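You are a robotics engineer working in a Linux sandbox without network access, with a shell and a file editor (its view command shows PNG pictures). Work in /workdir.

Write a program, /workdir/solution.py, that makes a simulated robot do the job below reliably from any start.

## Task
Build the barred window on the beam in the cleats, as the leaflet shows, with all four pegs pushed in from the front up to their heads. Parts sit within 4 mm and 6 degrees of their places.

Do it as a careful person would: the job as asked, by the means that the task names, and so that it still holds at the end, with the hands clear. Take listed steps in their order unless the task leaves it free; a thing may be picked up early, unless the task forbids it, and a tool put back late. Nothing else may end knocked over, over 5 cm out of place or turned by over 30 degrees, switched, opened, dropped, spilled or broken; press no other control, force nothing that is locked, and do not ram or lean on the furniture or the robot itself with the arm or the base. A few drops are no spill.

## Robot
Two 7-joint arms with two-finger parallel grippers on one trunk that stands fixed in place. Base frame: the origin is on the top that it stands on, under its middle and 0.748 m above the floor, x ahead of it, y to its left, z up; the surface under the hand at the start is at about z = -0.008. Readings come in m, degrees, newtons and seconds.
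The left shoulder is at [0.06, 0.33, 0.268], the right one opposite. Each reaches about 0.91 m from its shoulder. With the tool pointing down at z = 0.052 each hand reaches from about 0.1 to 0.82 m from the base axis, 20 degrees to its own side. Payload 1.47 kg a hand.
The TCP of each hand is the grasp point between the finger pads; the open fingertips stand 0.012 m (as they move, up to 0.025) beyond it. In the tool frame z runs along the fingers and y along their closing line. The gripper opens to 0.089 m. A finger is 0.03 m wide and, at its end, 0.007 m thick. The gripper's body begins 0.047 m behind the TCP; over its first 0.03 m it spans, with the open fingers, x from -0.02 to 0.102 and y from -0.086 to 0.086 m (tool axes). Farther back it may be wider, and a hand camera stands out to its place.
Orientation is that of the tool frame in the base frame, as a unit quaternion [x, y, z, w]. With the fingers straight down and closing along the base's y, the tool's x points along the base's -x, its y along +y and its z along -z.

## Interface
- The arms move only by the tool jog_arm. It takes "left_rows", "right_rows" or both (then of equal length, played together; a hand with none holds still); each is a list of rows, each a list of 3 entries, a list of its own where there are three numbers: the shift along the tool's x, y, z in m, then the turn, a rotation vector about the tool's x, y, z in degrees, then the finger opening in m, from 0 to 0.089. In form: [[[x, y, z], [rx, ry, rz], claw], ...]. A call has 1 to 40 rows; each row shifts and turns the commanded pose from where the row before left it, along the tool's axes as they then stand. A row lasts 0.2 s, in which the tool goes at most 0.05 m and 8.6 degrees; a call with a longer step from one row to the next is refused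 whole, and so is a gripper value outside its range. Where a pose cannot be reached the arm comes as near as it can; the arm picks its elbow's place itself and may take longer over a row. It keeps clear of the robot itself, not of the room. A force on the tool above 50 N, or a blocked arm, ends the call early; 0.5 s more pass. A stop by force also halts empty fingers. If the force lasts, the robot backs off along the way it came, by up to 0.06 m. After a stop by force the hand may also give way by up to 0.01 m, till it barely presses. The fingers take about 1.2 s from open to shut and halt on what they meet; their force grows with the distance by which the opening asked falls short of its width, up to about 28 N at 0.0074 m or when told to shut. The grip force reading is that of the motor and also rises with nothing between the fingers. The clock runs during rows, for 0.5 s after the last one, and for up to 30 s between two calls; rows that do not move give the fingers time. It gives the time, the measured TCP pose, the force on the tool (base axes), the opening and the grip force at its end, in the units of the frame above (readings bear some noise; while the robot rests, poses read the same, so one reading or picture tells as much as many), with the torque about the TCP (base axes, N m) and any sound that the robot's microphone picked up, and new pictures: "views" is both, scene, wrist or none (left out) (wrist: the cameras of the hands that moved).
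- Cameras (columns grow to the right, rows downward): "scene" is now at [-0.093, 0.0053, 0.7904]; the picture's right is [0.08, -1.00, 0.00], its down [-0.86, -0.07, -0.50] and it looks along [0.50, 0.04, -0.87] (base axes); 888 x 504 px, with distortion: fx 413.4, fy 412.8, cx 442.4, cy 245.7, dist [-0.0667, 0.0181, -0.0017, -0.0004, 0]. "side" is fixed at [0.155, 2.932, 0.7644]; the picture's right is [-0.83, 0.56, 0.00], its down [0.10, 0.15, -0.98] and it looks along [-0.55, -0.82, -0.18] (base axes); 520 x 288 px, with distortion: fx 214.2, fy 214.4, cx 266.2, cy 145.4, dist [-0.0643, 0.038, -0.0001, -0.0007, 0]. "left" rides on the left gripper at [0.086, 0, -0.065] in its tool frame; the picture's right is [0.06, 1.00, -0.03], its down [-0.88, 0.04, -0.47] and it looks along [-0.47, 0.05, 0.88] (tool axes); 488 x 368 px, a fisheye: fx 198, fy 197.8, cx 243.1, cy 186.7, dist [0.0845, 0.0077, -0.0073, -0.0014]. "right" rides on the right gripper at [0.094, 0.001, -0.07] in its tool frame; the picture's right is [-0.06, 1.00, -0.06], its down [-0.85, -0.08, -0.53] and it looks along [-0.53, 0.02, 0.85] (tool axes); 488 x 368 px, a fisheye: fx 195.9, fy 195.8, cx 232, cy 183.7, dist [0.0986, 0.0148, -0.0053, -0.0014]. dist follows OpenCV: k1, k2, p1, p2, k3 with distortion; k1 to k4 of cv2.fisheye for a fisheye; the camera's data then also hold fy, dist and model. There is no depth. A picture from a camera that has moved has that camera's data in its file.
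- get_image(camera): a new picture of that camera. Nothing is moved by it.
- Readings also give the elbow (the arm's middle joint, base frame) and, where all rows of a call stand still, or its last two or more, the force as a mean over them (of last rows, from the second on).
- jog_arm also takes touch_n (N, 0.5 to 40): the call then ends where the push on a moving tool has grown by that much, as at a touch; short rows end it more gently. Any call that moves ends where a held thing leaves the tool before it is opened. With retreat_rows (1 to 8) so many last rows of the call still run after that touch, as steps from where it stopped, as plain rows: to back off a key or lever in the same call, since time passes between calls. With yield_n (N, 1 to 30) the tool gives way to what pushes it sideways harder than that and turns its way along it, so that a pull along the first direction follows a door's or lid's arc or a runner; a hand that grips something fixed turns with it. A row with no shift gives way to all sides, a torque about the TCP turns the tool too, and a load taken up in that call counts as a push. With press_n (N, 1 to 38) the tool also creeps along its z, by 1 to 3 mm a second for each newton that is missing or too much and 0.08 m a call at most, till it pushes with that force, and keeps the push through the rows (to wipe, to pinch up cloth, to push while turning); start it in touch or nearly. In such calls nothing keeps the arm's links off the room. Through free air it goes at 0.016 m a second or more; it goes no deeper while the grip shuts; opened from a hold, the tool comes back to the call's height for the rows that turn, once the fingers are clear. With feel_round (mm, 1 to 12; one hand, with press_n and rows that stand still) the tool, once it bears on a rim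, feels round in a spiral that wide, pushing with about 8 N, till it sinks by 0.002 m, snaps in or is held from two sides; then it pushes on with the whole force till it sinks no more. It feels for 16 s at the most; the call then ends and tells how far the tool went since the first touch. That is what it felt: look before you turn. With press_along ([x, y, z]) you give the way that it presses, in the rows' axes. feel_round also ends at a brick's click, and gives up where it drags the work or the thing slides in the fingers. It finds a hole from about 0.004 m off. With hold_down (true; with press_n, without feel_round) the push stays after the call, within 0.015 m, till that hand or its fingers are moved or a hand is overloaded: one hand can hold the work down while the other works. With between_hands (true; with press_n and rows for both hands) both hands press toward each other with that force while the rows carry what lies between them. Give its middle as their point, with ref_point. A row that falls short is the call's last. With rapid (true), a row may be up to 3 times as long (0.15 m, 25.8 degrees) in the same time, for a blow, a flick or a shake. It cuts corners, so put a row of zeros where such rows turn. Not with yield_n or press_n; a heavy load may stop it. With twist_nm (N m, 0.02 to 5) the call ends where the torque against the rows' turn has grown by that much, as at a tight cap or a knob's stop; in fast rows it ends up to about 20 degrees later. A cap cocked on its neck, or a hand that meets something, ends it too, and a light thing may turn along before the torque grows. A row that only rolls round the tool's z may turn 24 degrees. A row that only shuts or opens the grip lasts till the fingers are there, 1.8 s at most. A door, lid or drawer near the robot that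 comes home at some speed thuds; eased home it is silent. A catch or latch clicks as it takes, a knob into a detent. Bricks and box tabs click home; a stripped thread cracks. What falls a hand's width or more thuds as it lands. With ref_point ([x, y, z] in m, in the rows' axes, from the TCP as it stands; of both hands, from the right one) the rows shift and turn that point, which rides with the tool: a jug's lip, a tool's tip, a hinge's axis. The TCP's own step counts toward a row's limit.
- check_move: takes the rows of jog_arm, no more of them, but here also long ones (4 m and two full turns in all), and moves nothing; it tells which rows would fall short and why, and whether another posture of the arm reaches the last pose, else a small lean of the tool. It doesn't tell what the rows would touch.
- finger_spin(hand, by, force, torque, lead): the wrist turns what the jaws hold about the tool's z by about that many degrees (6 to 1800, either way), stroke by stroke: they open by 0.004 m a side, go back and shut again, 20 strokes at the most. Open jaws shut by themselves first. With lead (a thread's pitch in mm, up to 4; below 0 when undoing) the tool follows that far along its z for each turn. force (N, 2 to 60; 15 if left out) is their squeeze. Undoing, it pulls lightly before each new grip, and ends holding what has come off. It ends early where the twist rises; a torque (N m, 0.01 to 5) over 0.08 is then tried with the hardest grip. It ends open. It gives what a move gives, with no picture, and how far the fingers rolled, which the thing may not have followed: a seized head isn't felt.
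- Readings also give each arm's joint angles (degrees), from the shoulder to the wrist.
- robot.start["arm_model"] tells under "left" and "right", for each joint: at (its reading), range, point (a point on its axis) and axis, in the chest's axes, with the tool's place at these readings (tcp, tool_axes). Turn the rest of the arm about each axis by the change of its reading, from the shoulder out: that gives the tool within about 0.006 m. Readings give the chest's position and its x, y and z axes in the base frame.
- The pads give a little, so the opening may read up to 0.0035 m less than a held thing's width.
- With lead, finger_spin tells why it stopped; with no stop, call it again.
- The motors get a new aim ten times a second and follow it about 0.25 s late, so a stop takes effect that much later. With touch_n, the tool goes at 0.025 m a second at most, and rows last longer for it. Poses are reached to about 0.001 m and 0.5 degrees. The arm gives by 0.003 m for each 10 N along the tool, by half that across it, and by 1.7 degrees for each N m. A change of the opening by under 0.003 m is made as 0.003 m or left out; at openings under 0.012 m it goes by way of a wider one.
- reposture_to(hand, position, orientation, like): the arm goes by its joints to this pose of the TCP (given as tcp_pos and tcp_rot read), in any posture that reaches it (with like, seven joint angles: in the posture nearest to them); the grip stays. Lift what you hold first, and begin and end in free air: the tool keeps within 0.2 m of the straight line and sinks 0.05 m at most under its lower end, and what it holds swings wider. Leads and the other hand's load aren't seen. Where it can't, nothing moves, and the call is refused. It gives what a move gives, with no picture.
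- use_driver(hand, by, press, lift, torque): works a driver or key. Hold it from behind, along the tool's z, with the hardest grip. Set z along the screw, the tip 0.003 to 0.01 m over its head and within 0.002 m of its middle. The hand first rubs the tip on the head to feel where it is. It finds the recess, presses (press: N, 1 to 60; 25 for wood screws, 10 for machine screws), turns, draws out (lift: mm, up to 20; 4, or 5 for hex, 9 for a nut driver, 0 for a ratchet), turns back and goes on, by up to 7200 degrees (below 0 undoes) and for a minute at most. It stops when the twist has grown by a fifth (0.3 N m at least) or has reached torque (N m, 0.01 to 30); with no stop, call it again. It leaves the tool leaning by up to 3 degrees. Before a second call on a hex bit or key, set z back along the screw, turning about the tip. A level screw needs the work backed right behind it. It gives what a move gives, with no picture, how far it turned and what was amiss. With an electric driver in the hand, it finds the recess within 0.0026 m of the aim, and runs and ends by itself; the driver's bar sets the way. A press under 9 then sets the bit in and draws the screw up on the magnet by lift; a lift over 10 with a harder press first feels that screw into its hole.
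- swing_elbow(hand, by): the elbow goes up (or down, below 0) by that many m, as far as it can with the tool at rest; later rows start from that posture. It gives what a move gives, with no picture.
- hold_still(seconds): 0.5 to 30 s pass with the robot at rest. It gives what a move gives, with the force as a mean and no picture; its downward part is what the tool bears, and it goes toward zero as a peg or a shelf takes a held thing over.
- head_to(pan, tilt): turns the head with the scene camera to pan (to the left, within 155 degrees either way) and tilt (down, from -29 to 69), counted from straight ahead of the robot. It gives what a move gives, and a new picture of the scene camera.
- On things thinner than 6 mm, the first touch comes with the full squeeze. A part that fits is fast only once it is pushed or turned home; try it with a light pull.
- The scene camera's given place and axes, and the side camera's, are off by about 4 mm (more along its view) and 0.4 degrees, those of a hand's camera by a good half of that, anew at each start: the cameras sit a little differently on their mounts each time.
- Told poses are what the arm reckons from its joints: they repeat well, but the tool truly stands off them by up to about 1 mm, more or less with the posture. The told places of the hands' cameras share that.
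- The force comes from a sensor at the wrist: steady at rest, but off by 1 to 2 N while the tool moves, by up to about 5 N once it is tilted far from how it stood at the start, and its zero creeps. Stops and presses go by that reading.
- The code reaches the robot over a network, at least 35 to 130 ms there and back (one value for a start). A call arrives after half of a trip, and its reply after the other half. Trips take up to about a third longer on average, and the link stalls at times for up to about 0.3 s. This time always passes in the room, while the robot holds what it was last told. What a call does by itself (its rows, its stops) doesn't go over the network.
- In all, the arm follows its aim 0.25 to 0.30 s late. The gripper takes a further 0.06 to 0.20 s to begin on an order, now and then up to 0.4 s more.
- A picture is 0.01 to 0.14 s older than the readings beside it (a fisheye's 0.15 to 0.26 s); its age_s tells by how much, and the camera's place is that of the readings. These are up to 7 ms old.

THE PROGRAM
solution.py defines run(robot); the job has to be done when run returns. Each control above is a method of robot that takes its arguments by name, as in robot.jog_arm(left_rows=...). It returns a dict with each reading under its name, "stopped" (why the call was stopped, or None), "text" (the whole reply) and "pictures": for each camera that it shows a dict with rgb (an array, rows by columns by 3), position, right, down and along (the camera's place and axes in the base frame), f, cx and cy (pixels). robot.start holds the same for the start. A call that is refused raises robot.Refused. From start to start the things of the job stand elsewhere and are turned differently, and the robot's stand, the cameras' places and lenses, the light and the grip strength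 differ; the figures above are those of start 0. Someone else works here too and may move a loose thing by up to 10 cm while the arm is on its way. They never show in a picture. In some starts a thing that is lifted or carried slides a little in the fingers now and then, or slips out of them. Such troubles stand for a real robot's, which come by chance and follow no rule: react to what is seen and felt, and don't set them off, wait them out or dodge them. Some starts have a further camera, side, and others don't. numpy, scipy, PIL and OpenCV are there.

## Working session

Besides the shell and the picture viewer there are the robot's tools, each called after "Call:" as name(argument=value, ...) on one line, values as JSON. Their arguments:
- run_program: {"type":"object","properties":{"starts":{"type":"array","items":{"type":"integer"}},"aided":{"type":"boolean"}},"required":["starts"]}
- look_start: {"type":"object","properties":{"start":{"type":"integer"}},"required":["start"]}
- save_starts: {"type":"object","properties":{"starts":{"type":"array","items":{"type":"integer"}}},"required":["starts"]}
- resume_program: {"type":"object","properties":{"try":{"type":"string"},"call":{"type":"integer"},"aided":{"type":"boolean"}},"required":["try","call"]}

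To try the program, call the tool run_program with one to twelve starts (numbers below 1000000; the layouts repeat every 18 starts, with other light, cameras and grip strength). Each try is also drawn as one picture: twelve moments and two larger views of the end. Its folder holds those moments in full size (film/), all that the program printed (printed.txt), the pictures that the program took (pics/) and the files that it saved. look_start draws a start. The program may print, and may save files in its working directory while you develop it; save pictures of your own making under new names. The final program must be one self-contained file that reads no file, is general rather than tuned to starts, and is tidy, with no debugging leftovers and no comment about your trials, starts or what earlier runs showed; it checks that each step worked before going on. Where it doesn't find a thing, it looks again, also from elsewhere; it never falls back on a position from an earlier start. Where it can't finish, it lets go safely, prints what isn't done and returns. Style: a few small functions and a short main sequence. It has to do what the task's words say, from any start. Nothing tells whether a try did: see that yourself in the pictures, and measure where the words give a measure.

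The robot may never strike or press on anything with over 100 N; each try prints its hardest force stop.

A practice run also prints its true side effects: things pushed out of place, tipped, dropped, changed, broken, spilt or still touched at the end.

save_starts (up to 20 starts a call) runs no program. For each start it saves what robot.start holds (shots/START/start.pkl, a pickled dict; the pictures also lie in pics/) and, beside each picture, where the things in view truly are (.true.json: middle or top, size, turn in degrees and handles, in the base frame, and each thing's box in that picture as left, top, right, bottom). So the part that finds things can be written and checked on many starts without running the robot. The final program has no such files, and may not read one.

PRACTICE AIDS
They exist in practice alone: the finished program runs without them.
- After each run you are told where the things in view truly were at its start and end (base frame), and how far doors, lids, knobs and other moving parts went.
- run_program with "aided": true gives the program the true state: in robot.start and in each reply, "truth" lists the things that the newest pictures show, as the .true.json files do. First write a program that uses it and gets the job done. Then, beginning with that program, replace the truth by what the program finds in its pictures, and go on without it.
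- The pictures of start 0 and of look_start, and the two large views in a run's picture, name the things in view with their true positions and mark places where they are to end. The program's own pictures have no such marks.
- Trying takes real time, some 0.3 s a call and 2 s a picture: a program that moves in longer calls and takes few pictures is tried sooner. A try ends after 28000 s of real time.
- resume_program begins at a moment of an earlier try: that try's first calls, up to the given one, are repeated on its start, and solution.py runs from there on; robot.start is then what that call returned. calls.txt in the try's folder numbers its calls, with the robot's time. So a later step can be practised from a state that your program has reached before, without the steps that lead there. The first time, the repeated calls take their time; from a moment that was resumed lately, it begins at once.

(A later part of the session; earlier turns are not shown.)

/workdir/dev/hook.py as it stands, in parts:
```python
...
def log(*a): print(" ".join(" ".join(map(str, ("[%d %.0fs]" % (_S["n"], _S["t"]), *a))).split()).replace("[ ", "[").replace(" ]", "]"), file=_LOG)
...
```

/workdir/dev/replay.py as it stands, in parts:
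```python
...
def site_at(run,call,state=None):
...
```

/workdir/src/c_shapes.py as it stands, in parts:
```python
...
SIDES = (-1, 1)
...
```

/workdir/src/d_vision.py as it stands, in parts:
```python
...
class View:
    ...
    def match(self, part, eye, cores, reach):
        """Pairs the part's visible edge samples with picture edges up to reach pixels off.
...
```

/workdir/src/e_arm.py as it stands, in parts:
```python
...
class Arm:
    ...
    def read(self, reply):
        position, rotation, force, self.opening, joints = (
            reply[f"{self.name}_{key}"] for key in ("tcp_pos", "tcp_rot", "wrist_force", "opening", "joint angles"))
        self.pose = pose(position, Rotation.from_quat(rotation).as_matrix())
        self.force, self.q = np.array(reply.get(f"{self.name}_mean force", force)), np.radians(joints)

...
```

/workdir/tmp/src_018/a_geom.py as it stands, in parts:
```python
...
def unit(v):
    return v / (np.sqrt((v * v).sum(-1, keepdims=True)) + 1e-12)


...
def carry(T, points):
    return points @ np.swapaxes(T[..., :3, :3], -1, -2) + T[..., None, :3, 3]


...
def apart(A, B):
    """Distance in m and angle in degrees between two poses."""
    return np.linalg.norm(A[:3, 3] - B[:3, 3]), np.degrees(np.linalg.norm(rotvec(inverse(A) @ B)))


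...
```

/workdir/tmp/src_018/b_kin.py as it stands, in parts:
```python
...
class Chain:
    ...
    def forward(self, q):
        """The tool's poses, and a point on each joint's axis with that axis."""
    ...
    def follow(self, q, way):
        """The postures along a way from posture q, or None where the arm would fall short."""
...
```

View /workdir/tmp/m.png

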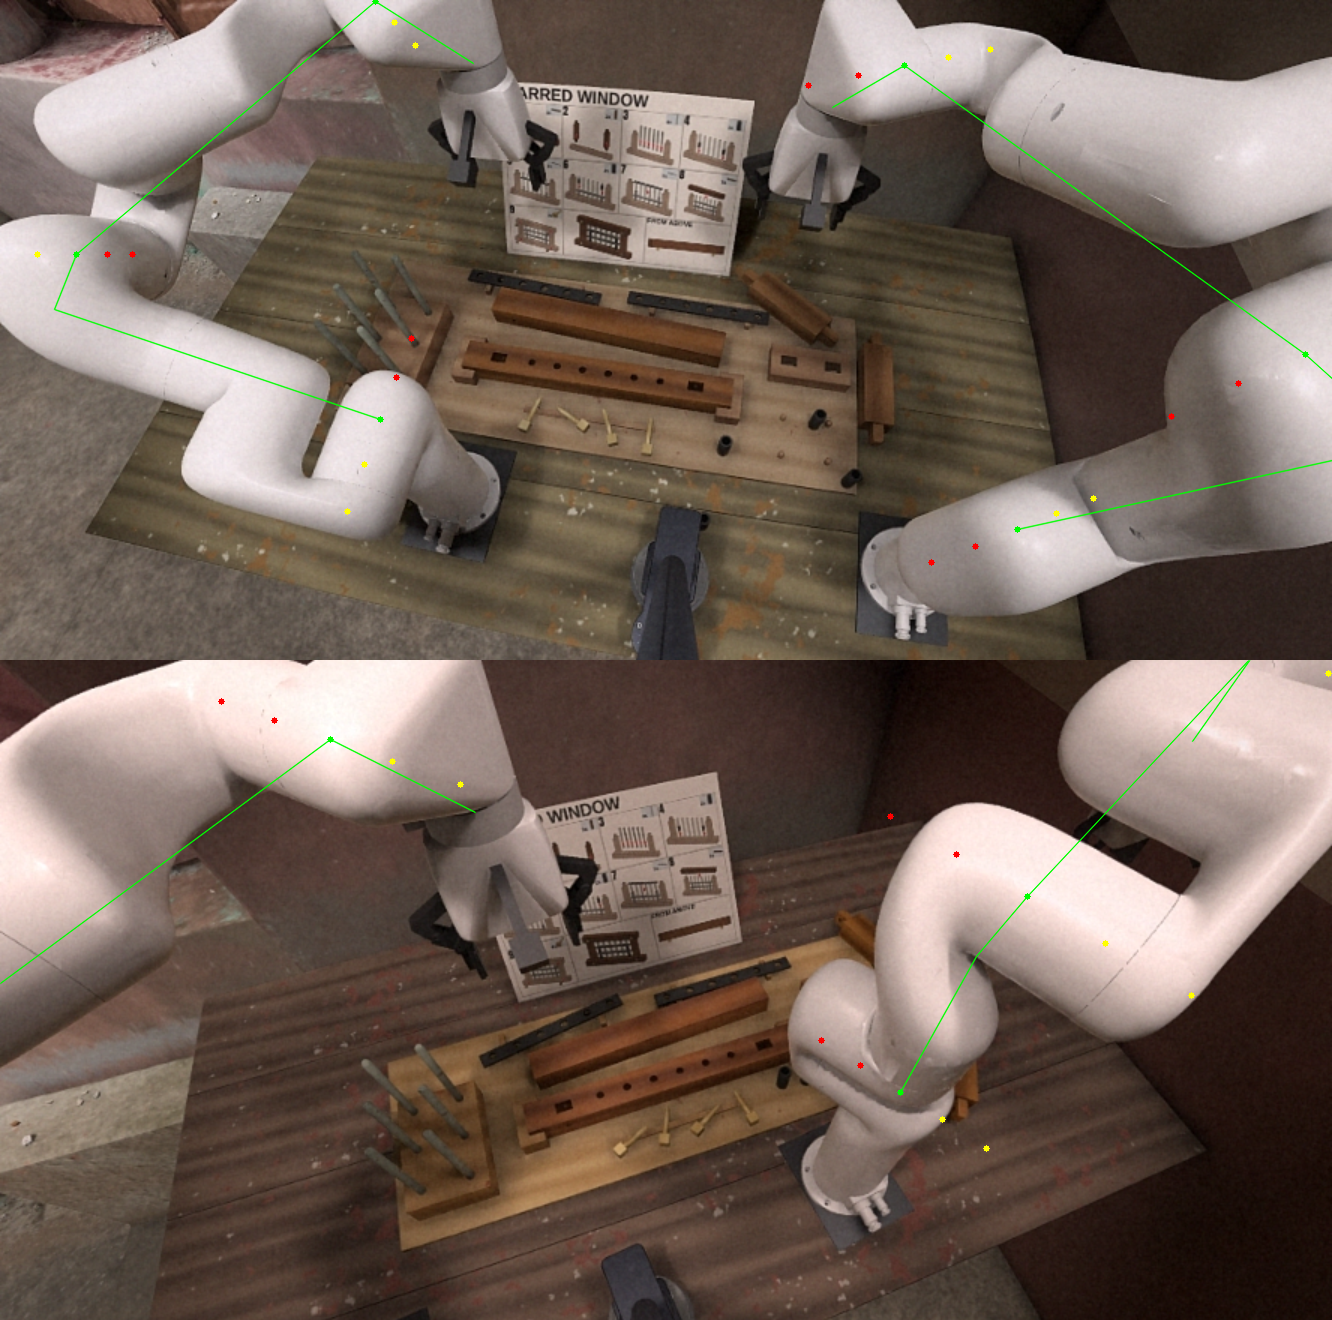

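```bash
cd /workdir && for f in $(grep -l "PLAN peg.*tilts \(49\|51\|25\|30\) \(50\|25\)" runs/*/log.txt); do echo $f; grep -E "PLAN|take|sight|\] out|SEEN|TROUBLE" $f | awk '/PLAN/{on=/tilts (49|51|25|30) (50|25)/} on' | sed -E 's/ toolx.*//; s/ drift.*//' | cut -c1-130 | head -16; done; cat > tmp/a6.py <<'E'
exec(open('/workdir/tmp/a3.py').read())
from scipy.optimize import least_squares
def beads(a,fw,x):
    T,p,ax=fw; m=a.chain.axes[0,2]; S,E,W=p[0],p[3],p[4]; u=unit(p[2]-S); f=ax[4]*np.sign((W-E)@ax[4]); t=lambda *v: carry(T,np.array([v],float))[0]; C=T@a.mount
    B=[('S',S,x['S']),('sh',S+x['shA']*m*ax[1],x['sh']),('sh2',S+x['shA']*m*ax[1]+.06*u,x['sh2']),('sh2',S+x['shA']*m*ax[1]+.12*u,x['sh2'])]+[('up',S+k*u,x['up']) for k in (.06,.12,.18,.24)]
    B+=[('el',E+k*m*ax[3],x['el']) for k in (.03,-.02,-.07)]+[('fore',W-.26*f-.06*m*ax[3],x['fore'])]+[('fore',W-k*f,x['fore']) for k in (.24,.18,.12,.06)]+[('W',W,x['W']),('wr',W-.045*m*ax[5],x['wr'])]
    B+=[('l7',t(0,0,-k*x['l7L']),x['l7']) for k in (1,.8,.6,.4)]+[('kn',t(0,k*x['knY'],-.06),x['kn']) for k in SIDES]+[('fi',t(0,0,k),x['fi']) for k in (x['fz'],-.035)]+[('cam',C[:3,3]-.015*C[:3,2],x['cam']),('cam2',t(.06,0,-.1),x['cam2'])]
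    return [b[0] for b in B],np.array([[*b[1],b[2]] for b in B])
x0=dict(shA=.07,S=.05,sh=.052,sh2=.045,l7L=.25,knY=.04,up=.048,el=.047,fore=.043,W=.04,wr=.035,l7=.04,kn=.026,fi=.025,fz=.005,cam=.02,cam2=.02,col=.05,foot=.065,mast=.04,mx=-.01,ml=-.11,marg=.02,bm=.015,om=.015)
G=lambda A,B: np.linalg.norm(A[:,None,:3]-B[:,:3],axis=2)-A[:,None,3]-B[:,3]
for p in P: p['fa']=[v[0] for v in p['arm'].chain.forward(p['q'][None])]; p['fo']=[v[0] for v in p['o'].chain.forward(p['qo'][None])]
def gaps(p,x,why=None):
    (N,A),(_,B)=beads(p['arm'],p['fa'],x),beads(p['o'],p['fo'],x)
    if (why or p['why'])=='arm':
        M=N+['neck']; g=G(A,np.vstack([B,B[0]-(0,0,.06,0)]))-x['marg']
    else:
        F=[[x['mx']+(x['ml']-x['mx'])*z/.75,0,z,x['mast']] for z in np.arange(0,.8,.04)]; M=['mast']*len(F)
        for n,a in(('own',p['arm']),('ocol',p['o'])):
            for z in (0,.04,.08,.12,.16,.2): F.append([*a.chain.shoulder[:2],z,x['col' if z else 'foot']]); M.append(n)
        g=np.hstack([G(A,np.array(F))-x['bm'],G(A,A[:6])-x['om']]); M+=['my'+n for n in N[:6]]; g[:13,20:]=1
    i,j=np.unravel_index(g.argmin(),g.shape); return g.min(),(N[i],M[j])
Q=[p for p in P if p['why']!='free']; names=list(x0); v0=np.array(list(x0.values()))
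def f(v):
    x=dict(zip(names,v)); return np.r_[[gaps(p,x)[0]-0.002 for p in Q],[min(0,gaps(p,x,'arm' if p['why']=='body' else 'body')[0]) for p in P],0.4*(v-v0)]
r=least_squares(f,v0,loss='soft_l1',f_scale=0.006,max_nfev=10); x=dict(zip(names,r.x)); print({k:round(1000*v) for k,v in x.items()})
by=collections.defaultdict(list)
for p in Q: g,k=gaps(p,x); by[k].append(round(1000*g))
for k in sorted(by): print(*k,*sorted(by[k]),end=' | ')
E
time OMP_NUM_THREADS=1 python tmp/a6.py
```

```text
runs/017_start31/log.txt
[841 1340s] PLAN peg right cost 4.2 from [0.155 0.04 0.067] to [0.156 -0.031 0.023] tilts 51 50
[850 1358s] take peg 0.06 [-0.8 -1. 0.1] 0.7
[850 1358s] TROUBLE a peg is no longer where it was
[862 1375s] SEEN peg 0.22 [-2.1 -1.3 2.7] [-0.7 -0.1 0.5]
[947 1496s] PLAN peg right cost 6.4 from [0.081 -0.096 0.008] to [0.156 -0.031 0.023] tilts 49 50
[954 1513s] take peg 0.3 [3.9 -4.9 -0.] 1.6
[959 1519s] TROUBLE the fingers missed a peg
[968 1534s] SEEN peg 0.49 [0.8 3.8 1.2] [0.1 0.7 0.2]
runs/019_start31/log.txt
[1484 2368s] PLAN peg right cost 4.5 from [0.413 -0.322 0.031] to [-0.156 -0.031 0.195] tilts 30 25
[1485 2378s] TROUBLE there is no free way
[1497 2392s] SEEN peg 0.43 [-0.2 -3.3 1.4] [1.7 1.7 -1.3]
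[1513 2435s] SEEN peg 0.39 [-2.6 2.4 -1.7] [-0.4 -0.7 -1.1]
[1619 2611s] PLAN peg right cost 4.6 from [0.413 -0.322 0.031] to [-0.156 -0.031 0.195] tilts 30 25
[1620 2620s] TROUBLE there is no free way
[1632 2634s] SEEN peg 0.31 [1.1 -1.6 2.4] [-0.5 -0.1 -0.]
[1741 2834s] PLAN peg right cost 4.9 from [0.413 -0.322 0.031] to [-0.156 -0.031 0.195] tilts 30 25
[1742 2843s] TROUBLE there is no free way
[1751 2857s] SEEN peg 0.4 [1. -1.3 -1.4] [1. 1.1 -0.4]
[1779 2900s] TROUBLE the arm was stopped on its way
[1789 2913s] SEEN peg 0.43 [-0.1 -24.7 -1.1] [0.9 0.9 0.4]
[1808 2965s] SEEN peg 0.36 [1.4 2.3 0.5] [-0.1 0.4 -1.]
[1848 3035s] TROUBLE the arm was stopped on its way
[1861 3048s] SEEN peg 0.36 [0.8 -19.9 0.4] [1.8 0. 1.2]
[1975 3222s] PLAN peg right cost 5.4 from [0.413 -0.322 0.031] to [-0.156 -0.031 0.195] tilts 30 25
runs/021_start39/log.txt
[1080 1670s] PLAN peg right cost 4.6 from [-0.11 -0.086 0.008] to [0.158 -0.032 0.198] tilts 25 25
[1086 1682s] take peg 0.53 [3.9 0.8 -0.2] 2.6
[1097 1706s] sight peg 0.72 [] dhold [0.6 -0.1 -1.2] [-1.4 1. 0.1]
[1103 1715s] out 20.6 of 46 goal 21 15
[1111 1729s] SEEN peg 0.75 [2.4 -30. 3.4] [-4.7 -0.5 2.7]
[1155 1782s] SEEN peg 0.73 [0.5 1.1 -0.1] [1.2 0.2 0.3]
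{'shA': 70, 'S': 53, 'sh': 50, 'sh2': 50, 'l7L': 239, 'knY': 47, 'up': 47, 'el': 34, 'fore': 55, 'W': 42, 'wr': 47, 'l7': 39, 'kn': 13, 'fi': 27, 'fz': 1, 'cam': 12, 'cam2': 11, 'col': 57, 'foot': 76, 'mast': 2, 'mx': 31, 'ml': -134, 'marg': 17, 'bm': 15, 'om': 14}
W cam 2 | cam mast 9 | cam myS -3 4 7 12 | cam mysh 4 | cam neck -4 | cam ocol -3 0 | cam own -3 -1 5 | cam sh -4 -3 0 5 7 9 9 | cam sh2 -8 -7 6 7 11 | cam2 mast -4 7 | fi mast -6 -1 -1 0 4 6 6 6 7 | fi myS -7 -6 -5 -5 -5 -4 -2 0 0 5 8 10 | fi mysh -1 | fi ocol -3 -1 1 3 6 7 8 11 | fi own -3 -2 -2 -1 -1 -1 0 2 2 4 4 4 4 5 5 9 10 13 13 14 | fi sh -9 7 | fi sh2 -6 1 3 | fore myS -2 2 2 2 2 3 3 7 | fore mysh 2 | fore myup 25 | fore own -4 | kn mast -8 -3 1 2 | kn myS -2 -1 4 6 11 | kn mysh -1 | kn ocol -1 1 8 | kn own -5 -2 -2 0 1 1 1 2 2 2 3 6 7 | kn sh2 -1 3 8 14 16 | l7 S 1 23 | l7 el -3 4 | l7 l7 -1 6 | l7 mast -3 8 | l7 mysh 8 | l7 neck 20 | l7 ocol 7 | l7 sh -4 -4 -3 -3 -2 -2 -1 0 0 2 4 4 7 8 9 14 19 | l7 sh2 -7 -7 -5 -4 -4 -3 -1 -1 0 0 1 3 4 4 5 7 9 11 30 | l7 up -19 -6 -2 2 4 24 | wr myS 21 | 
real	0m19.410s
user	0m19.351s
sys	0m0.031s
```

```bash
cd /workdir && cat > tmp/a8.py <<'E'
exec(open('/workdir/dev/replay.py').read())
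site=site_at('021_start39',400)
for a in site.arms:
    D=[]
    for f in glob.glob('runs/02[12]_*/log.txt'):
        prev=None
        for l in open(f):
            m=re.match(r'\[(\d+) \d+s\] (jog|rep) %s (\d+) (.).* w ([\d.]+) q \[([^\]]*)\]'%a.name,l)
            if m:
                q=np.radians(list(map(float,m[6].split())))
                if prev is not None and m[2]=='jog' and 'stopped' not in l: D.append((int(m[3]),m[4]=='{',prev,q))
                prev=q
    out=[]
    for n,touch,q0,q1 in D:
        T,p,ax=a.chain.forward(np.array([q0,q1])); d,ang=apart(*T)
        if ang>3 or n<4 or (not touch and abs(n-d/0.045)>3 and abs(n-d/0.012)>2): continue
        tr=a.chain.follow(q0,list(T))
        if tr is None: continue
        J=np.concatenate([np.cross(ax[1],T[1,:3,3]-p[1]),ax[1]],1).T; nv=np.linalg.svd(J)[2][-1]; nv*=np.sign(nv[2])
        out.append((n,touch,d,np.degrees((q1-tr[-1])@nv),q0,q1,nv))
    e=np.array([o[3] for o in out]); print(a.name,len(out),np.percentile(np.abs(e),[50,75,90,97,100]).round(1))
    for o in sorted(out,key=lambda o:-abs(o[3]))[:24:2]: print(o[0],int(o[1]),round(o[2],2),round(o[3]),np.degrees(o[4]).round().astype(int),np.degrees(o[5]).round().astype(int))
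E
OMP_NUM_THREADS=1 python tmp/a8.py
```

```text
left 754 [ 0.9  1.8  3.7  9.2 55.9]
10 0 0.32 -56 [ 35 -54  10 135  20  90 127] [ 60 -33   5 181  27  22 124]
8 0 0.26 -33 [ -22  -50   30  133 -143  -76  -42] [   5  -24   29  167 -132  -18  -50]
6 0 0.23 28 [  81 -116  -67  181  -57   98  154] [ 95 -80 -22 144 -13  96 153]
4 0 0.07 -22 [-72  22  14  72 -16 134 -52] [-60  54  -6  20 -17 153 -66]
7 0 0.27 -19 [ 64 -29   1 181  26  18 125] [ 52 -56   2 146  12  80 137]
4 0 0.08 -18 [164 -60  37 104  39 123  68] [157 -77  38 118  47 125  58]
6 0 0.26 16 [ -57   48  -20  159 -121  -80  -29] [ -37  -21  -31  156 -124  -95   42]
5 0 0.18 14 [ -6  -4  -7 159 -62 -23  35] [ -28  -15   18  120 -145  -42  133]
6 0 0.15 13 [ 36  42  32  92  15  92 167] [ 55  47  28  82  23  87 175]
7 0 0.23 11 [ 46 -64  25 168  50  20 -31] [ 94  10 -20 155  13 -42   0]
4 0 0.15 10 [ -40 -116  -61  181  -55  114   64] [ -9 -87 -73 156 -69  93  69]
4 0 0.17 9 [-16 -98 -20 171  24  84 157] [  1 -48 -27 153  33  56 135]
right 738 [ 1.   2.5  5.2 17.1 86.4]
5 0 0.11 86 [ 65  34   2  90 -12  96 -76] [ 36  65  70  76 -45 118 -40]
4 0 0.09 69 [ 50 -18  -9 146 -21  99 127] [  5 -48  37 162  -6  99 102]
6 0 0.15 -56 [  61    8    6  133  -42   22 -131] [ 104   26  -25  111  -17   29 -137]
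5 0 0.12 43 [ 54 -24  -9 157  -6  64 117] [ 30 -63  20 176  12  83  99]
11 0 0.38 36 [ -28  -26   -7  131 -124  -91   71] [  79  -56 -139  161 -144  -18   14]
4 0 0.09 -30 [ 52   4  26 139 -54  48 -79] [ 77  16   8 123 -49  54 -80]
13 0 0.47 -28 [  72  -39   15  112  134  -91 -108] [ 74  33  30 167  89 -72  19]
9 1 0.03 -26 [ 38 -21 -34 162 168 -24 -25] [ 55 -17 -48 164 156 -16 -11]
10 0 0.32 23 [ -21   28  118  106  -27   75 -170] [  12   35   66  133  -61   31 -148]
14 1 0.03 -23 [  49    8   37  168 -109   92  174] [  34   24   49  166 -115  107  175]
4 0 0.07 -22 [ 51  26  21 146 -19 -28 -68] [ 68  31   9 133 -24 -23 -56]
4 0 0.07 17 [  11  -72  -32  115  -40  127 -166] [  23  -89  -30  115  -53  141 -164]
```

```bash
cd /workdir && wc -l src/*.py && cat src/a_geom.py src/b_kin.py src/c_shapes.py
```

```text
  136 src/a_geom.py
   87 src/b_kin.py
  160 src/c_shapes.py
  246 src/d_vision.py
  127 src/e_arm.py
  189 src/f_site.py
  148 src/g_survey.py
  125 src/h_plan.py
  204 src/i_work.py
  154 src/k_main.py
 1576 total
"""Builds the barred window: posts, bars, collars and straps, top beam, pegs.

Parts are found by matching edge models to the hand cameras' pictures. Poses are 4x4 matrices in the
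base frame. The window's frame lies under the middle of the bottom beam: x to the right along it,
y to the back, z up.
"""
from collections import namedtuple
from contextlib import suppress
from functools import cached_property
from itertools import product

import cv2
import numpy as np
from scipy.ndimage import maximum_filter1d
from scipy.spatial.transform import Rotation

X, Y, Z = np.eye(3)
CORNERS = np.array(list(product((-1.0, 1.0), repeat=3)))
NO_BOXES = np.zeros((0, 4, 4))
RANDOM = np.random.default_rng(0)


class Trouble(Exception):
    """A step did not work as planned."""


class NoWay(Trouble):
    """No free way or reachable pose was found."""


# ---------------------------------------------------------------- poses and boxes

def best(scored):
    """The item with the highest score, which is its first entry; (0, None) where there is none."""
    return max(scored, key=lambda item: item[0], default=(0, None))


def unit(v):
    return v / (np.sqrt((v * v).sum(-1, keepdims=True)) + 1e-12)


def pose(position=(0, 0, 0), rotation=np.eye(3)):
    position, rotation = np.asarray(position, float), np.asarray(rotation, float)
    out = np.zeros(np.broadcast_shapes(position.shape[:-1], rotation.shape[:-2]) + (4, 4))
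    out[..., :3, :3], out[..., :3, 3], out[..., 3, 3] = rotation, position, 1
    return out


def shift(x=0.0, y=0.0, z=0.0):
    return pose((x, y, z))


def turn(axis, degrees):
    return pose(rotation=Rotation.from_rotvec(np.multiply.outer(np.radians(degrees), axis)).as_matrix())


def twist(v):
    """The pose made of a shift v[:3] and a rotation vector v[3:]."""
    return pose(v[..., :3], Rotation.from_rotvec(v[..., 3:].reshape(-1, 3)).as_matrix().reshape(*v.shape[:-1], 3, 3))


def inverse(T):
    R = np.swapaxes(T[..., :3, :3], -1, -2)
    return pose(-(R @ T[..., :3, 3:])[..., 0], R)


def tidy(T):
    """The same pose without the rounding errors in its rotation."""
    return pose(T[:3, 3], Rotation.from_matrix(T[:3, :3]).as_matrix())


def carry(T, points):
    return points @ np.swapaxes(T[..., :3, :3], -1, -2) + T[..., None, :3, 3]


def rotvec(R):
    return Rotation.from_matrix(R[..., :3, :3]).as_rotvec()


def apart(A, B):
    """Distance in m and angle in degrees between two poses."""
    return np.linalg.norm(A[:3, 3] - B[:3, 3]), np.degrees(np.linalg.norm(rotvec(inverse(A) @ B)))


def lean(axis):
    """Degrees between a direction and straight up."""
    return np.degrees(np.arccos(np.clip(axis[..., 2], -1, 1)))


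def densify(way, step=0.045, angle=8.0):
    """Evenly spaced poses along a way, without its first one."""
    out = []
    for A, B in zip(way, way[1:]):
        distance, degrees = apart(A, B)
        count = int(max(distance / step, degrees / angle)) + 1
        share = np.arange(1, count + 1)[:, None] / count
        out.append(pose(A[:3, 3] + share * (B[:3, 3] - A[:3, 3]),
                        A[:3, :3] @ Rotation.from_rotvec(share * rotvec(inverse(A) @ B)).as_matrix()))
    return np.concatenate(out)


def box(x, y, z):
    """A box with these spans, as the matrix that maps the cube from -1 to 1 onto it."""
    spans = np.array([x, y, z], float)
    return pose(spans.mean(1), np.diag(np.abs(spans[:, 1] - spans[:, 0]) / 2))


def box_parts(boxes):
    half = np.linalg.norm(boxes[..., :3, :3], axis=-2)
    return boxes[..., :3, 3], boxes[..., :3, :3] / half[..., None, :], half


def clearance(groups, fixed, enough=0.03):
    """For each group of boxes, its least gap to the fixed boxes, by separating axes."""
    ca, Ra, ha = box_parts(groups.reshape(-1, 4, 4))
    cb, Rb, hb = box_parts(fixed)
    reach_a, reach_b = (np.abs(Ra) @ ha[..., None])[..., 0], (np.abs(Rb) @ hb[..., None])[..., 0]
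    i, j = np.nonzero((np.abs(ca[:, None] - cb) - reach_a[:, None] - reach_b).max(-1) < enough)
    A, B = Ra[i].transpose(0, 2, 1), Rb[j].transpose(0, 2, 1)
    crossed = np.cross(A[:, :, None], B[:, None]).reshape(-1, 9, 3) + 1e-6 * Z
    axes = np.concatenate([A, B, unit(crossed)], 1)
    gaps = (np.abs(axes @ (cb[j] - ca[i])[..., None]) - np.abs(axes @ Ra[i]) @ ha[i][..., None]
            - np.abs(axes @ Rb[j]) @ hb[j][..., None]).max((1, 2), initial=-1)
    least = np.full(len(groups), enough)
    np.minimum.at(least, i // groups.shape[1], gaps)
    return least


def hidden(eye, points, boxes, slack=0.002):
    """Which points lie behind one of the boxes, as seen from the eye."""
    to_cube = np.linalg.inv(boxes)[:, :3].astype(np.float32)
    origin, ray = to_cube @ np.float32([*eye, 1])[:, None], to_cube[..., :3] @ np.float32(points - eye).T + 1e-9
    low, high = (-1 - origin) / ray, (1 - origin) / ray
    enter, leave = np.minimum(low, high).max(1), np.maximum(low, high).min(1)
    end = 1 - slack / np.linalg.norm(points - eye, axis=1)
    return ((enter < leave) & (enter > 0) & (enter < end)).any(0)


# ---------------------------------------------------------------- arm kinematics

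class Chain:
    """Kinematics of one arm, for many postures at once (angles in radians)."""

    def __init__(self, model, chest):
        self.rest = np.radians(model["at"])
        self.low, self.high = np.radians(model["range"]).T
        self.points = carry(chest, np.array(model["point"]))
        self.axes = unit(np.array(model["axis"])) @ chest[:3, :3].T
        self.tool = chest @ tidy(pose(model["tcp"], np.transpose(model["tool_axes"])))
        self.shoulder = self.points[0]

    def forward(self, q):
        """The tool's poses, and a point on each joint's axis with that axis."""
        T, points, axes = np.tile(np.eye(4), (len(q), 1, 1)), [], []
        for point, axis, angle in zip(self.points, self.axes, (q - self.rest).T):
            points.append(T[:, :3, :3] @ point + T[:, :3, 3])
            axes.append(T[:, :3, :3] @ axis)
            R = Rotation.from_rotvec(angle[:, None] * axis).as_matrix()
            T = T @ pose(point - R @ point, R)
        return T @ self.tool, np.stack(points, 1), np.stack(axes, 1)

    def boxes(self, q):
        """Boxes round the upper arm, the forearm and the wrist."""
        _, points, axes = self.forward(q)
        start, end, across = points[:, [1, 3, 5]], points[:, [3, 5, 6]], axes[:, [3, 3, 5]]
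        start[:, 0] += 0.4 * (end - start)[:, 0]
        along, (wide, deep) = unit(end - start), np.array([[0.11, 0.08, 0.05], [0.065, 0.06, 0.04]])[..., None]
        return pose((start + end) / 2, np.stack(
            [wide * across, deep * np.cross(along, across), (end - start) / 2 + 0.8 * deep * along], -1))

    def strain(self, q):
        """How awkward postures are: joints near their ends, the elbow swung out or stretched."""
        room = np.minimum(q - self.low, self.high - q)
        return ((np.maximum(0, 1 - room / 0.4) ** 2).sum(-1) + 0.5 * q[..., 2] ** 2 + 0.1 * q[..., 4] ** 2
                + np.maximum(0, 1 - (q[..., 3] - 0.4) / 0.5) ** 2)

    def solve(self, q, goals, rounds, relax=0.0):
        """Damped least-squares steps toward the goals; gives the postures and how far they miss."""
        low, high = self.low + 0.06, self.high - 0.06
        for left in range(rounds, -1, -1):
            T, points, axes = self.forward(q)
            error = np.hstack([goals[..., :3, 3] - T[:, :3, 3], 0.25 * rotvec(goals @ inverse(T))])
            if not left:
                return q, np.linalg.norm(error, axis=1)
            J = np.concatenate([np.cross(axes, T[:, None, :3, 3] - points), 0.25 * axes], 2).transpose(0, 2, 1)
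            wish = np.zeros_like(q)
            if relax and left > 4:
                slope = (self.strain(q[:, None] + 1e-3 * np.eye(7)) - self.strain(q)[:, None]) / 1e-3
                wish = np.clip(-relax * slope, -0.2, 0.2)
            for _ in range(2):
                rest = error[..., None] - J @ wish[..., None]
                step = wish + (J.transpose(0, 2, 1) @ np.linalg.solve(
                    J @ J.transpose(0, 2, 1) + 1e-4 * np.eye(6), rest))[..., 0]
                J = J * ~(((q <= low) & (step < 0)) | ((q >= high) & (step > 0)))[:, None]
            q = np.clip(q + step / np.maximum(1, np.abs(step).max(1, keepdims=True) / 0.4), low, high)

    def postures(self, goals):
        """For each goal, easy postures with the wrist wound either way, and their strain (inf: no reach).

        Close to the shoulder, the wrist may have to be turned over.
        """
        goals = np.repeat(goals, 2, 0)
        away = goals[:, :3, 3] - 0.25 * goals[:, :3, 2] - self.shoulder
        q, strain, todo = np.zeros((len(goals), 7)), np.full(len(goals), np.inf), np.ones(len(goals), bool)
        for bend in ((-10, 0, 110, 0, 70), (-10, 0, 160, 140, -25), (-10, 0, 160, -140, -25)):
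            seeds = np.radians([(0, *bend, wound) for wound in (-100, 100)] * (len(goals) // 2))
            seeds[:, 0] = np.arctan2(away[:, 1], away[:, 0]) * np.sign(self.axes[0, 2])
            q[todo], miss = self.solve(seeds[todo], goals[todo], 26, relax=0.25)
            strain[todo] = np.where(miss < 0.001, self.strain(q[todo]), np.inf)
            todo = np.isinf(strain) & (np.linalg.norm(away, axis=1) < 0.24)
            if not todo.any():
                break
        return q.reshape(-1, 2, 7), strain.reshape(-1, 2)

    def follow(self, q, way):
        """The postures along a way from posture q, or None where the arm would fall short."""
        trail = [q[None]]
        for goal in densify(way, 0.05, 12):
            q, miss = self.solve(trail[-1], goal, 3)
            if miss[0] > 0.002:
                return None
            trail.append(q)
        return np.concatenate(trail)


# ---------------------------------------------------------------- the kit
# An edge sample is a row of: point, tangent, the normals of its two faces, and a radius. With a radius,
# the point lies on the axis of a round thing and stands for that thing's outline.

def samples(points, tangents, face_a, face_b, radius=0.0):
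    columns = np.broadcast_arrays(points, tangents, face_a, face_b)
    return np.column_stack([*columns, np.broadcast_to(radius, len(points))])


def line(a, b, face_a, face_b, radius=0.0):
    a, b = np.array(a, float), np.array(b, float)
    count = int(np.sqrt(np.linalg.norm(b - a)) * 30) + 1
    return samples(a + (np.arange(count)[:, None] + 0.5) / count * (b - a), unit(b - a), face_a, face_b, radius)


def block_edges(solid):
    centre, _, half = box_parts(solid)
    rows = []
    for (u, v, w), i, j in product([(X, Y, Z), (Y, Z, X), (Z, X, Y)], SIDES, SIDES):
        middle = centre + half * (i * v + j * w)
        rows.append(line(middle - half * u, middle + half * u, i * v, j * w))
    return np.vstack(rows)


def rod_edges(a, b, radius):
    return np.vstack([line(a, b, 0 * X, 0 * X, side * radius) for side in SIDES])


def ring_edges(centre, normal, radius, hole=True, count=10):
    angles = (np.arange(count)[:, None] + 0.5) * 2 * np.pi / count
    radial = np.cos(angles) * X + np.sin(angles) * np.cross(normal, X)
    return samples(centre + radius * radial, np.cross(normal, radial), normal, normal if hole else radial)


def oblong_edges(centre, normal, x, y):
    corners = [centre + i * x * X + j * y * Y for i, j in ((1, 1), (-1, 1), (-1, -1), (1, -1))]
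    return np.vstack([line(a, b, normal, normal) for a, b in zip(corners, corners[1:] + corners[:1])])


SIDES = (-1, 1)
BAR_X = 0.043 * (np.arange(6) - 2.5)
POST_X = 0.165


def beam_shape(half, face, back):
    """A beam with its holes in the face at this height."""
    solid, out = box((-half, half), (-0.025, 0.025), (face, back)), np.sign(face - back) * Z
    edges = [block_edges(solid)] + [ring_edges(x * X + face * Z, out, 0.006) for x in BAR_X]
    edges += [oblong_edges(i * POST_X * X + face * Z, out, 0.0127, 0.0087) for i in SIDES]
    edges += [ring_edges(i * POST_X * X + j * 0.025 * Y + face * Z - 0.016 * out, j * Y, 0.0042)
              for i, j in product(SIDES, SIDES)]
    return edges, [solid]


def post_shape():
    solids = [box((-0.018, 0.018), (-0.025, 0.025), (-0.075, 0.075))]
    solids += [box((-0.0125, 0.0125), (-0.0085, 0.0085), (k * 0.075, k * 0.105)) for k in SIDES]
    edges = [block_edges(solids[0])] + [oblong_edges(k * 0.105 * Z, k * Z, 0.0103, 0.0063) for k in SIDES]
    edges += [line((i * 0.0125, j * 0.0085, k * 0.076), (i * 0.0125, j * 0.0085, k * 0.101), i * X, j * Y)
              for i, j, k in product(SIDES, repeat=3)]
    edges += [ring_edges(j * 0.0085 * Y + k * 0.091 * Z, j * Y, 0.0044, count=6) for j, k in product(SIDES, SIDES)]
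    return edges, solids


def bar_shape():
    edges = [rod_edges(0 * Z, k * 0.092 * Z, 0.006) for k in SIDES]
    edges += [ring_edges(k * 0.096 * Z, k * Z, 0.004, hole=False, count=16) for k in SIDES]
    return edges, [box((-0.006, 0.006), (-0.006, 0.006), (-0.096, 0.096))]


def collar_shape():
    edges = [rod_edges(-0.022 * Z, 0.022 * Z, 0.01)]
    edges += [ring_edges(k * 0.022 * Z, k * Z, 0.01, hole=False, count=14) for k in SIDES]
    edges += [ring_edges(k * 0.022 * Z, k * Z, 0.007, count=6) for k in SIDES]
    return edges, [box((-0.01, 0.01), (-0.01, 0.01), (-0.022, 0.022))]


def strap_shape():
    solid = box((-0.128, 0.128), (-0.0125, 0.0125), (-0.003, 0.003))
    return [block_edges(solid)] + [ring_edges(x * X + k * 0.003 * Z, k * Z, 0.0068)
                                   for x, k in product(BAR_X, SIDES)], [solid]


def peg_shape():
    solids = [box(*[(-0.008, 0.008)] * 3), box((-0.004, 0.004), (0.008, 0.056), (-0.004, 0.004))]
    shaft = [rod_edges(a * Y, b * Y, radius) for a, b, radius in (
        (0.009, 0.028, 0.004), (0.028, 0.046, 0.004), (0.0485, 0.0495, 0.0035), (0.0525, 0.0535, 0.0024))]
    return [block_edges(solids[0]), *shaft, ring_edges(0.056 * Y, Y, 0.0015, hole=False)], solids


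SHAPES = {kind: (np.vstack(edges), np.array(solids)) for kind, (edges, solids) in {
    "beam": beam_shape(0.225, 0.04, 0), "top beam": beam_shape(0.205, -0.02, 0.02), "post": post_shape(),
    "bar": bar_shape(), "collar": collar_shape(), "strap": strap_shape(), "peg": peg_shape()}.items()}

UPRIGHT, LYING = np.eye(4), turn(Y, 90)
RESTS = {"post": [UPRIGHT, LYING, LYING @ turn(Z, 90)], "bar": [UPRIGHT, LYING], "collar": [UPRIGHT, LYING, LYING],
         "strap": [UPRIGHT], "top beam": [UPRIGHT], "peg": [turn(Z, 90)]}
TINTS = {  # log of brightness, of red over green and of green over blue, against the bench
    "post": (-0.2, 0.2, 0.15), "top beam": (-0.1, 0.17, 0.15), "bar": (0, -0.14, -0.12), "collar": (-1, -0.1, -0.18),
    "strap": (-0.8, -0.12, -0.2), "peg": (0.4, -0.03, 0.2)}

FLOORS = np.array([box((-1.5, 1.5), (-1, 1), (-0.1, -0.009)), box((-0.437, 0.437), (-0.126, 0.2), (-0.05, 0))])
FURNITURE = np.array(
    [*FLOORS,                                                                                 # bench and board
     box((-1.5, 1.5), (0.48, 0.6), (0, 1)), box((0.785, 0.9), (-1, 1), (0, 1)),               # walls
     box((-0.415, -0.288), (-0.095, 0.095), (0, 0.04)),                                       # bar rack
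     box((0.287, 0.422), (0.053, 0.113), (0, 0.028)),                                         # post rack
     box((-0.11, 0.11), (-0.077, -0.067), (0, 0.004))]                                        # peg rail
    + [box((i * 0.205, i * 0.238), (-0.039, 0.039), (0, 0.03)) for i in SIDES]                # cleats
    + [box((i * x, i * (x + 0.01)), (0.147, 0.183), (0, 0.014))                               # strap rests
       for i, x in product(SIDES, (0.061, 0.23))]
    + [box((x - 0.004, x + 0.004), (y - 0.004, y + 0.004), (0, 0.014))                        # collar pins
       for x, y in product((0.315, 0.385), (-0.015, -0.08))])


def leaflet(middle, half):
    return shift(middle, 0.24) @ turn(X, -27) @ box((-half, half), (0, 0.2), (0, 0.32))[None]


class Part:
    """A part of the kit, at the kit's scale, where it is believed to be."""

    def __init__(self, kind, at, scale):
        self.kind, self.pose, self.scale = kind, at, scale

    @property
    def centre(self):
        return self.pose[:3, 3]

    @property
    def edges(self):
        return SHAPES[self.kind][0] * np.r_[[self.scale] * 3, [1] * 9, self.scale]

    @property
    def solids(self):
        return np.diag([self.scale] * 3 + [1]) @ SHAPES[self.kind][1]

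    @property
    def corners(self):
        return carry(self.solids, CORNERS).reshape(-1, 3)

    def spine(self, count):
        """Points along the middle of the part."""
        spans = np.ptp(self.corners, axis=0)
        return np.linspace(self.corners.min(0), self.corners.max(0), 2 * count + 1)[1::2] * (spans == spans.max())

    def moved(self, to):
        return Part(self.kind, to, self.scale)

    def boxes(self):
        return self.pose @ self.solids

    def cores(self):
        """Boxes just inside the part, which hide what lies behind it."""
        slim = 0.65 if self.kind in ("bar", "collar", "peg") else 0.9
        half = box_parts(self.solids)[2]
        return self.boxes() * np.pad(np.where(half > 0.02, 1 - 0.001 / half, slim), ((0, 0), (0, 1)),
                                     constant_values=1)[:, None]
```

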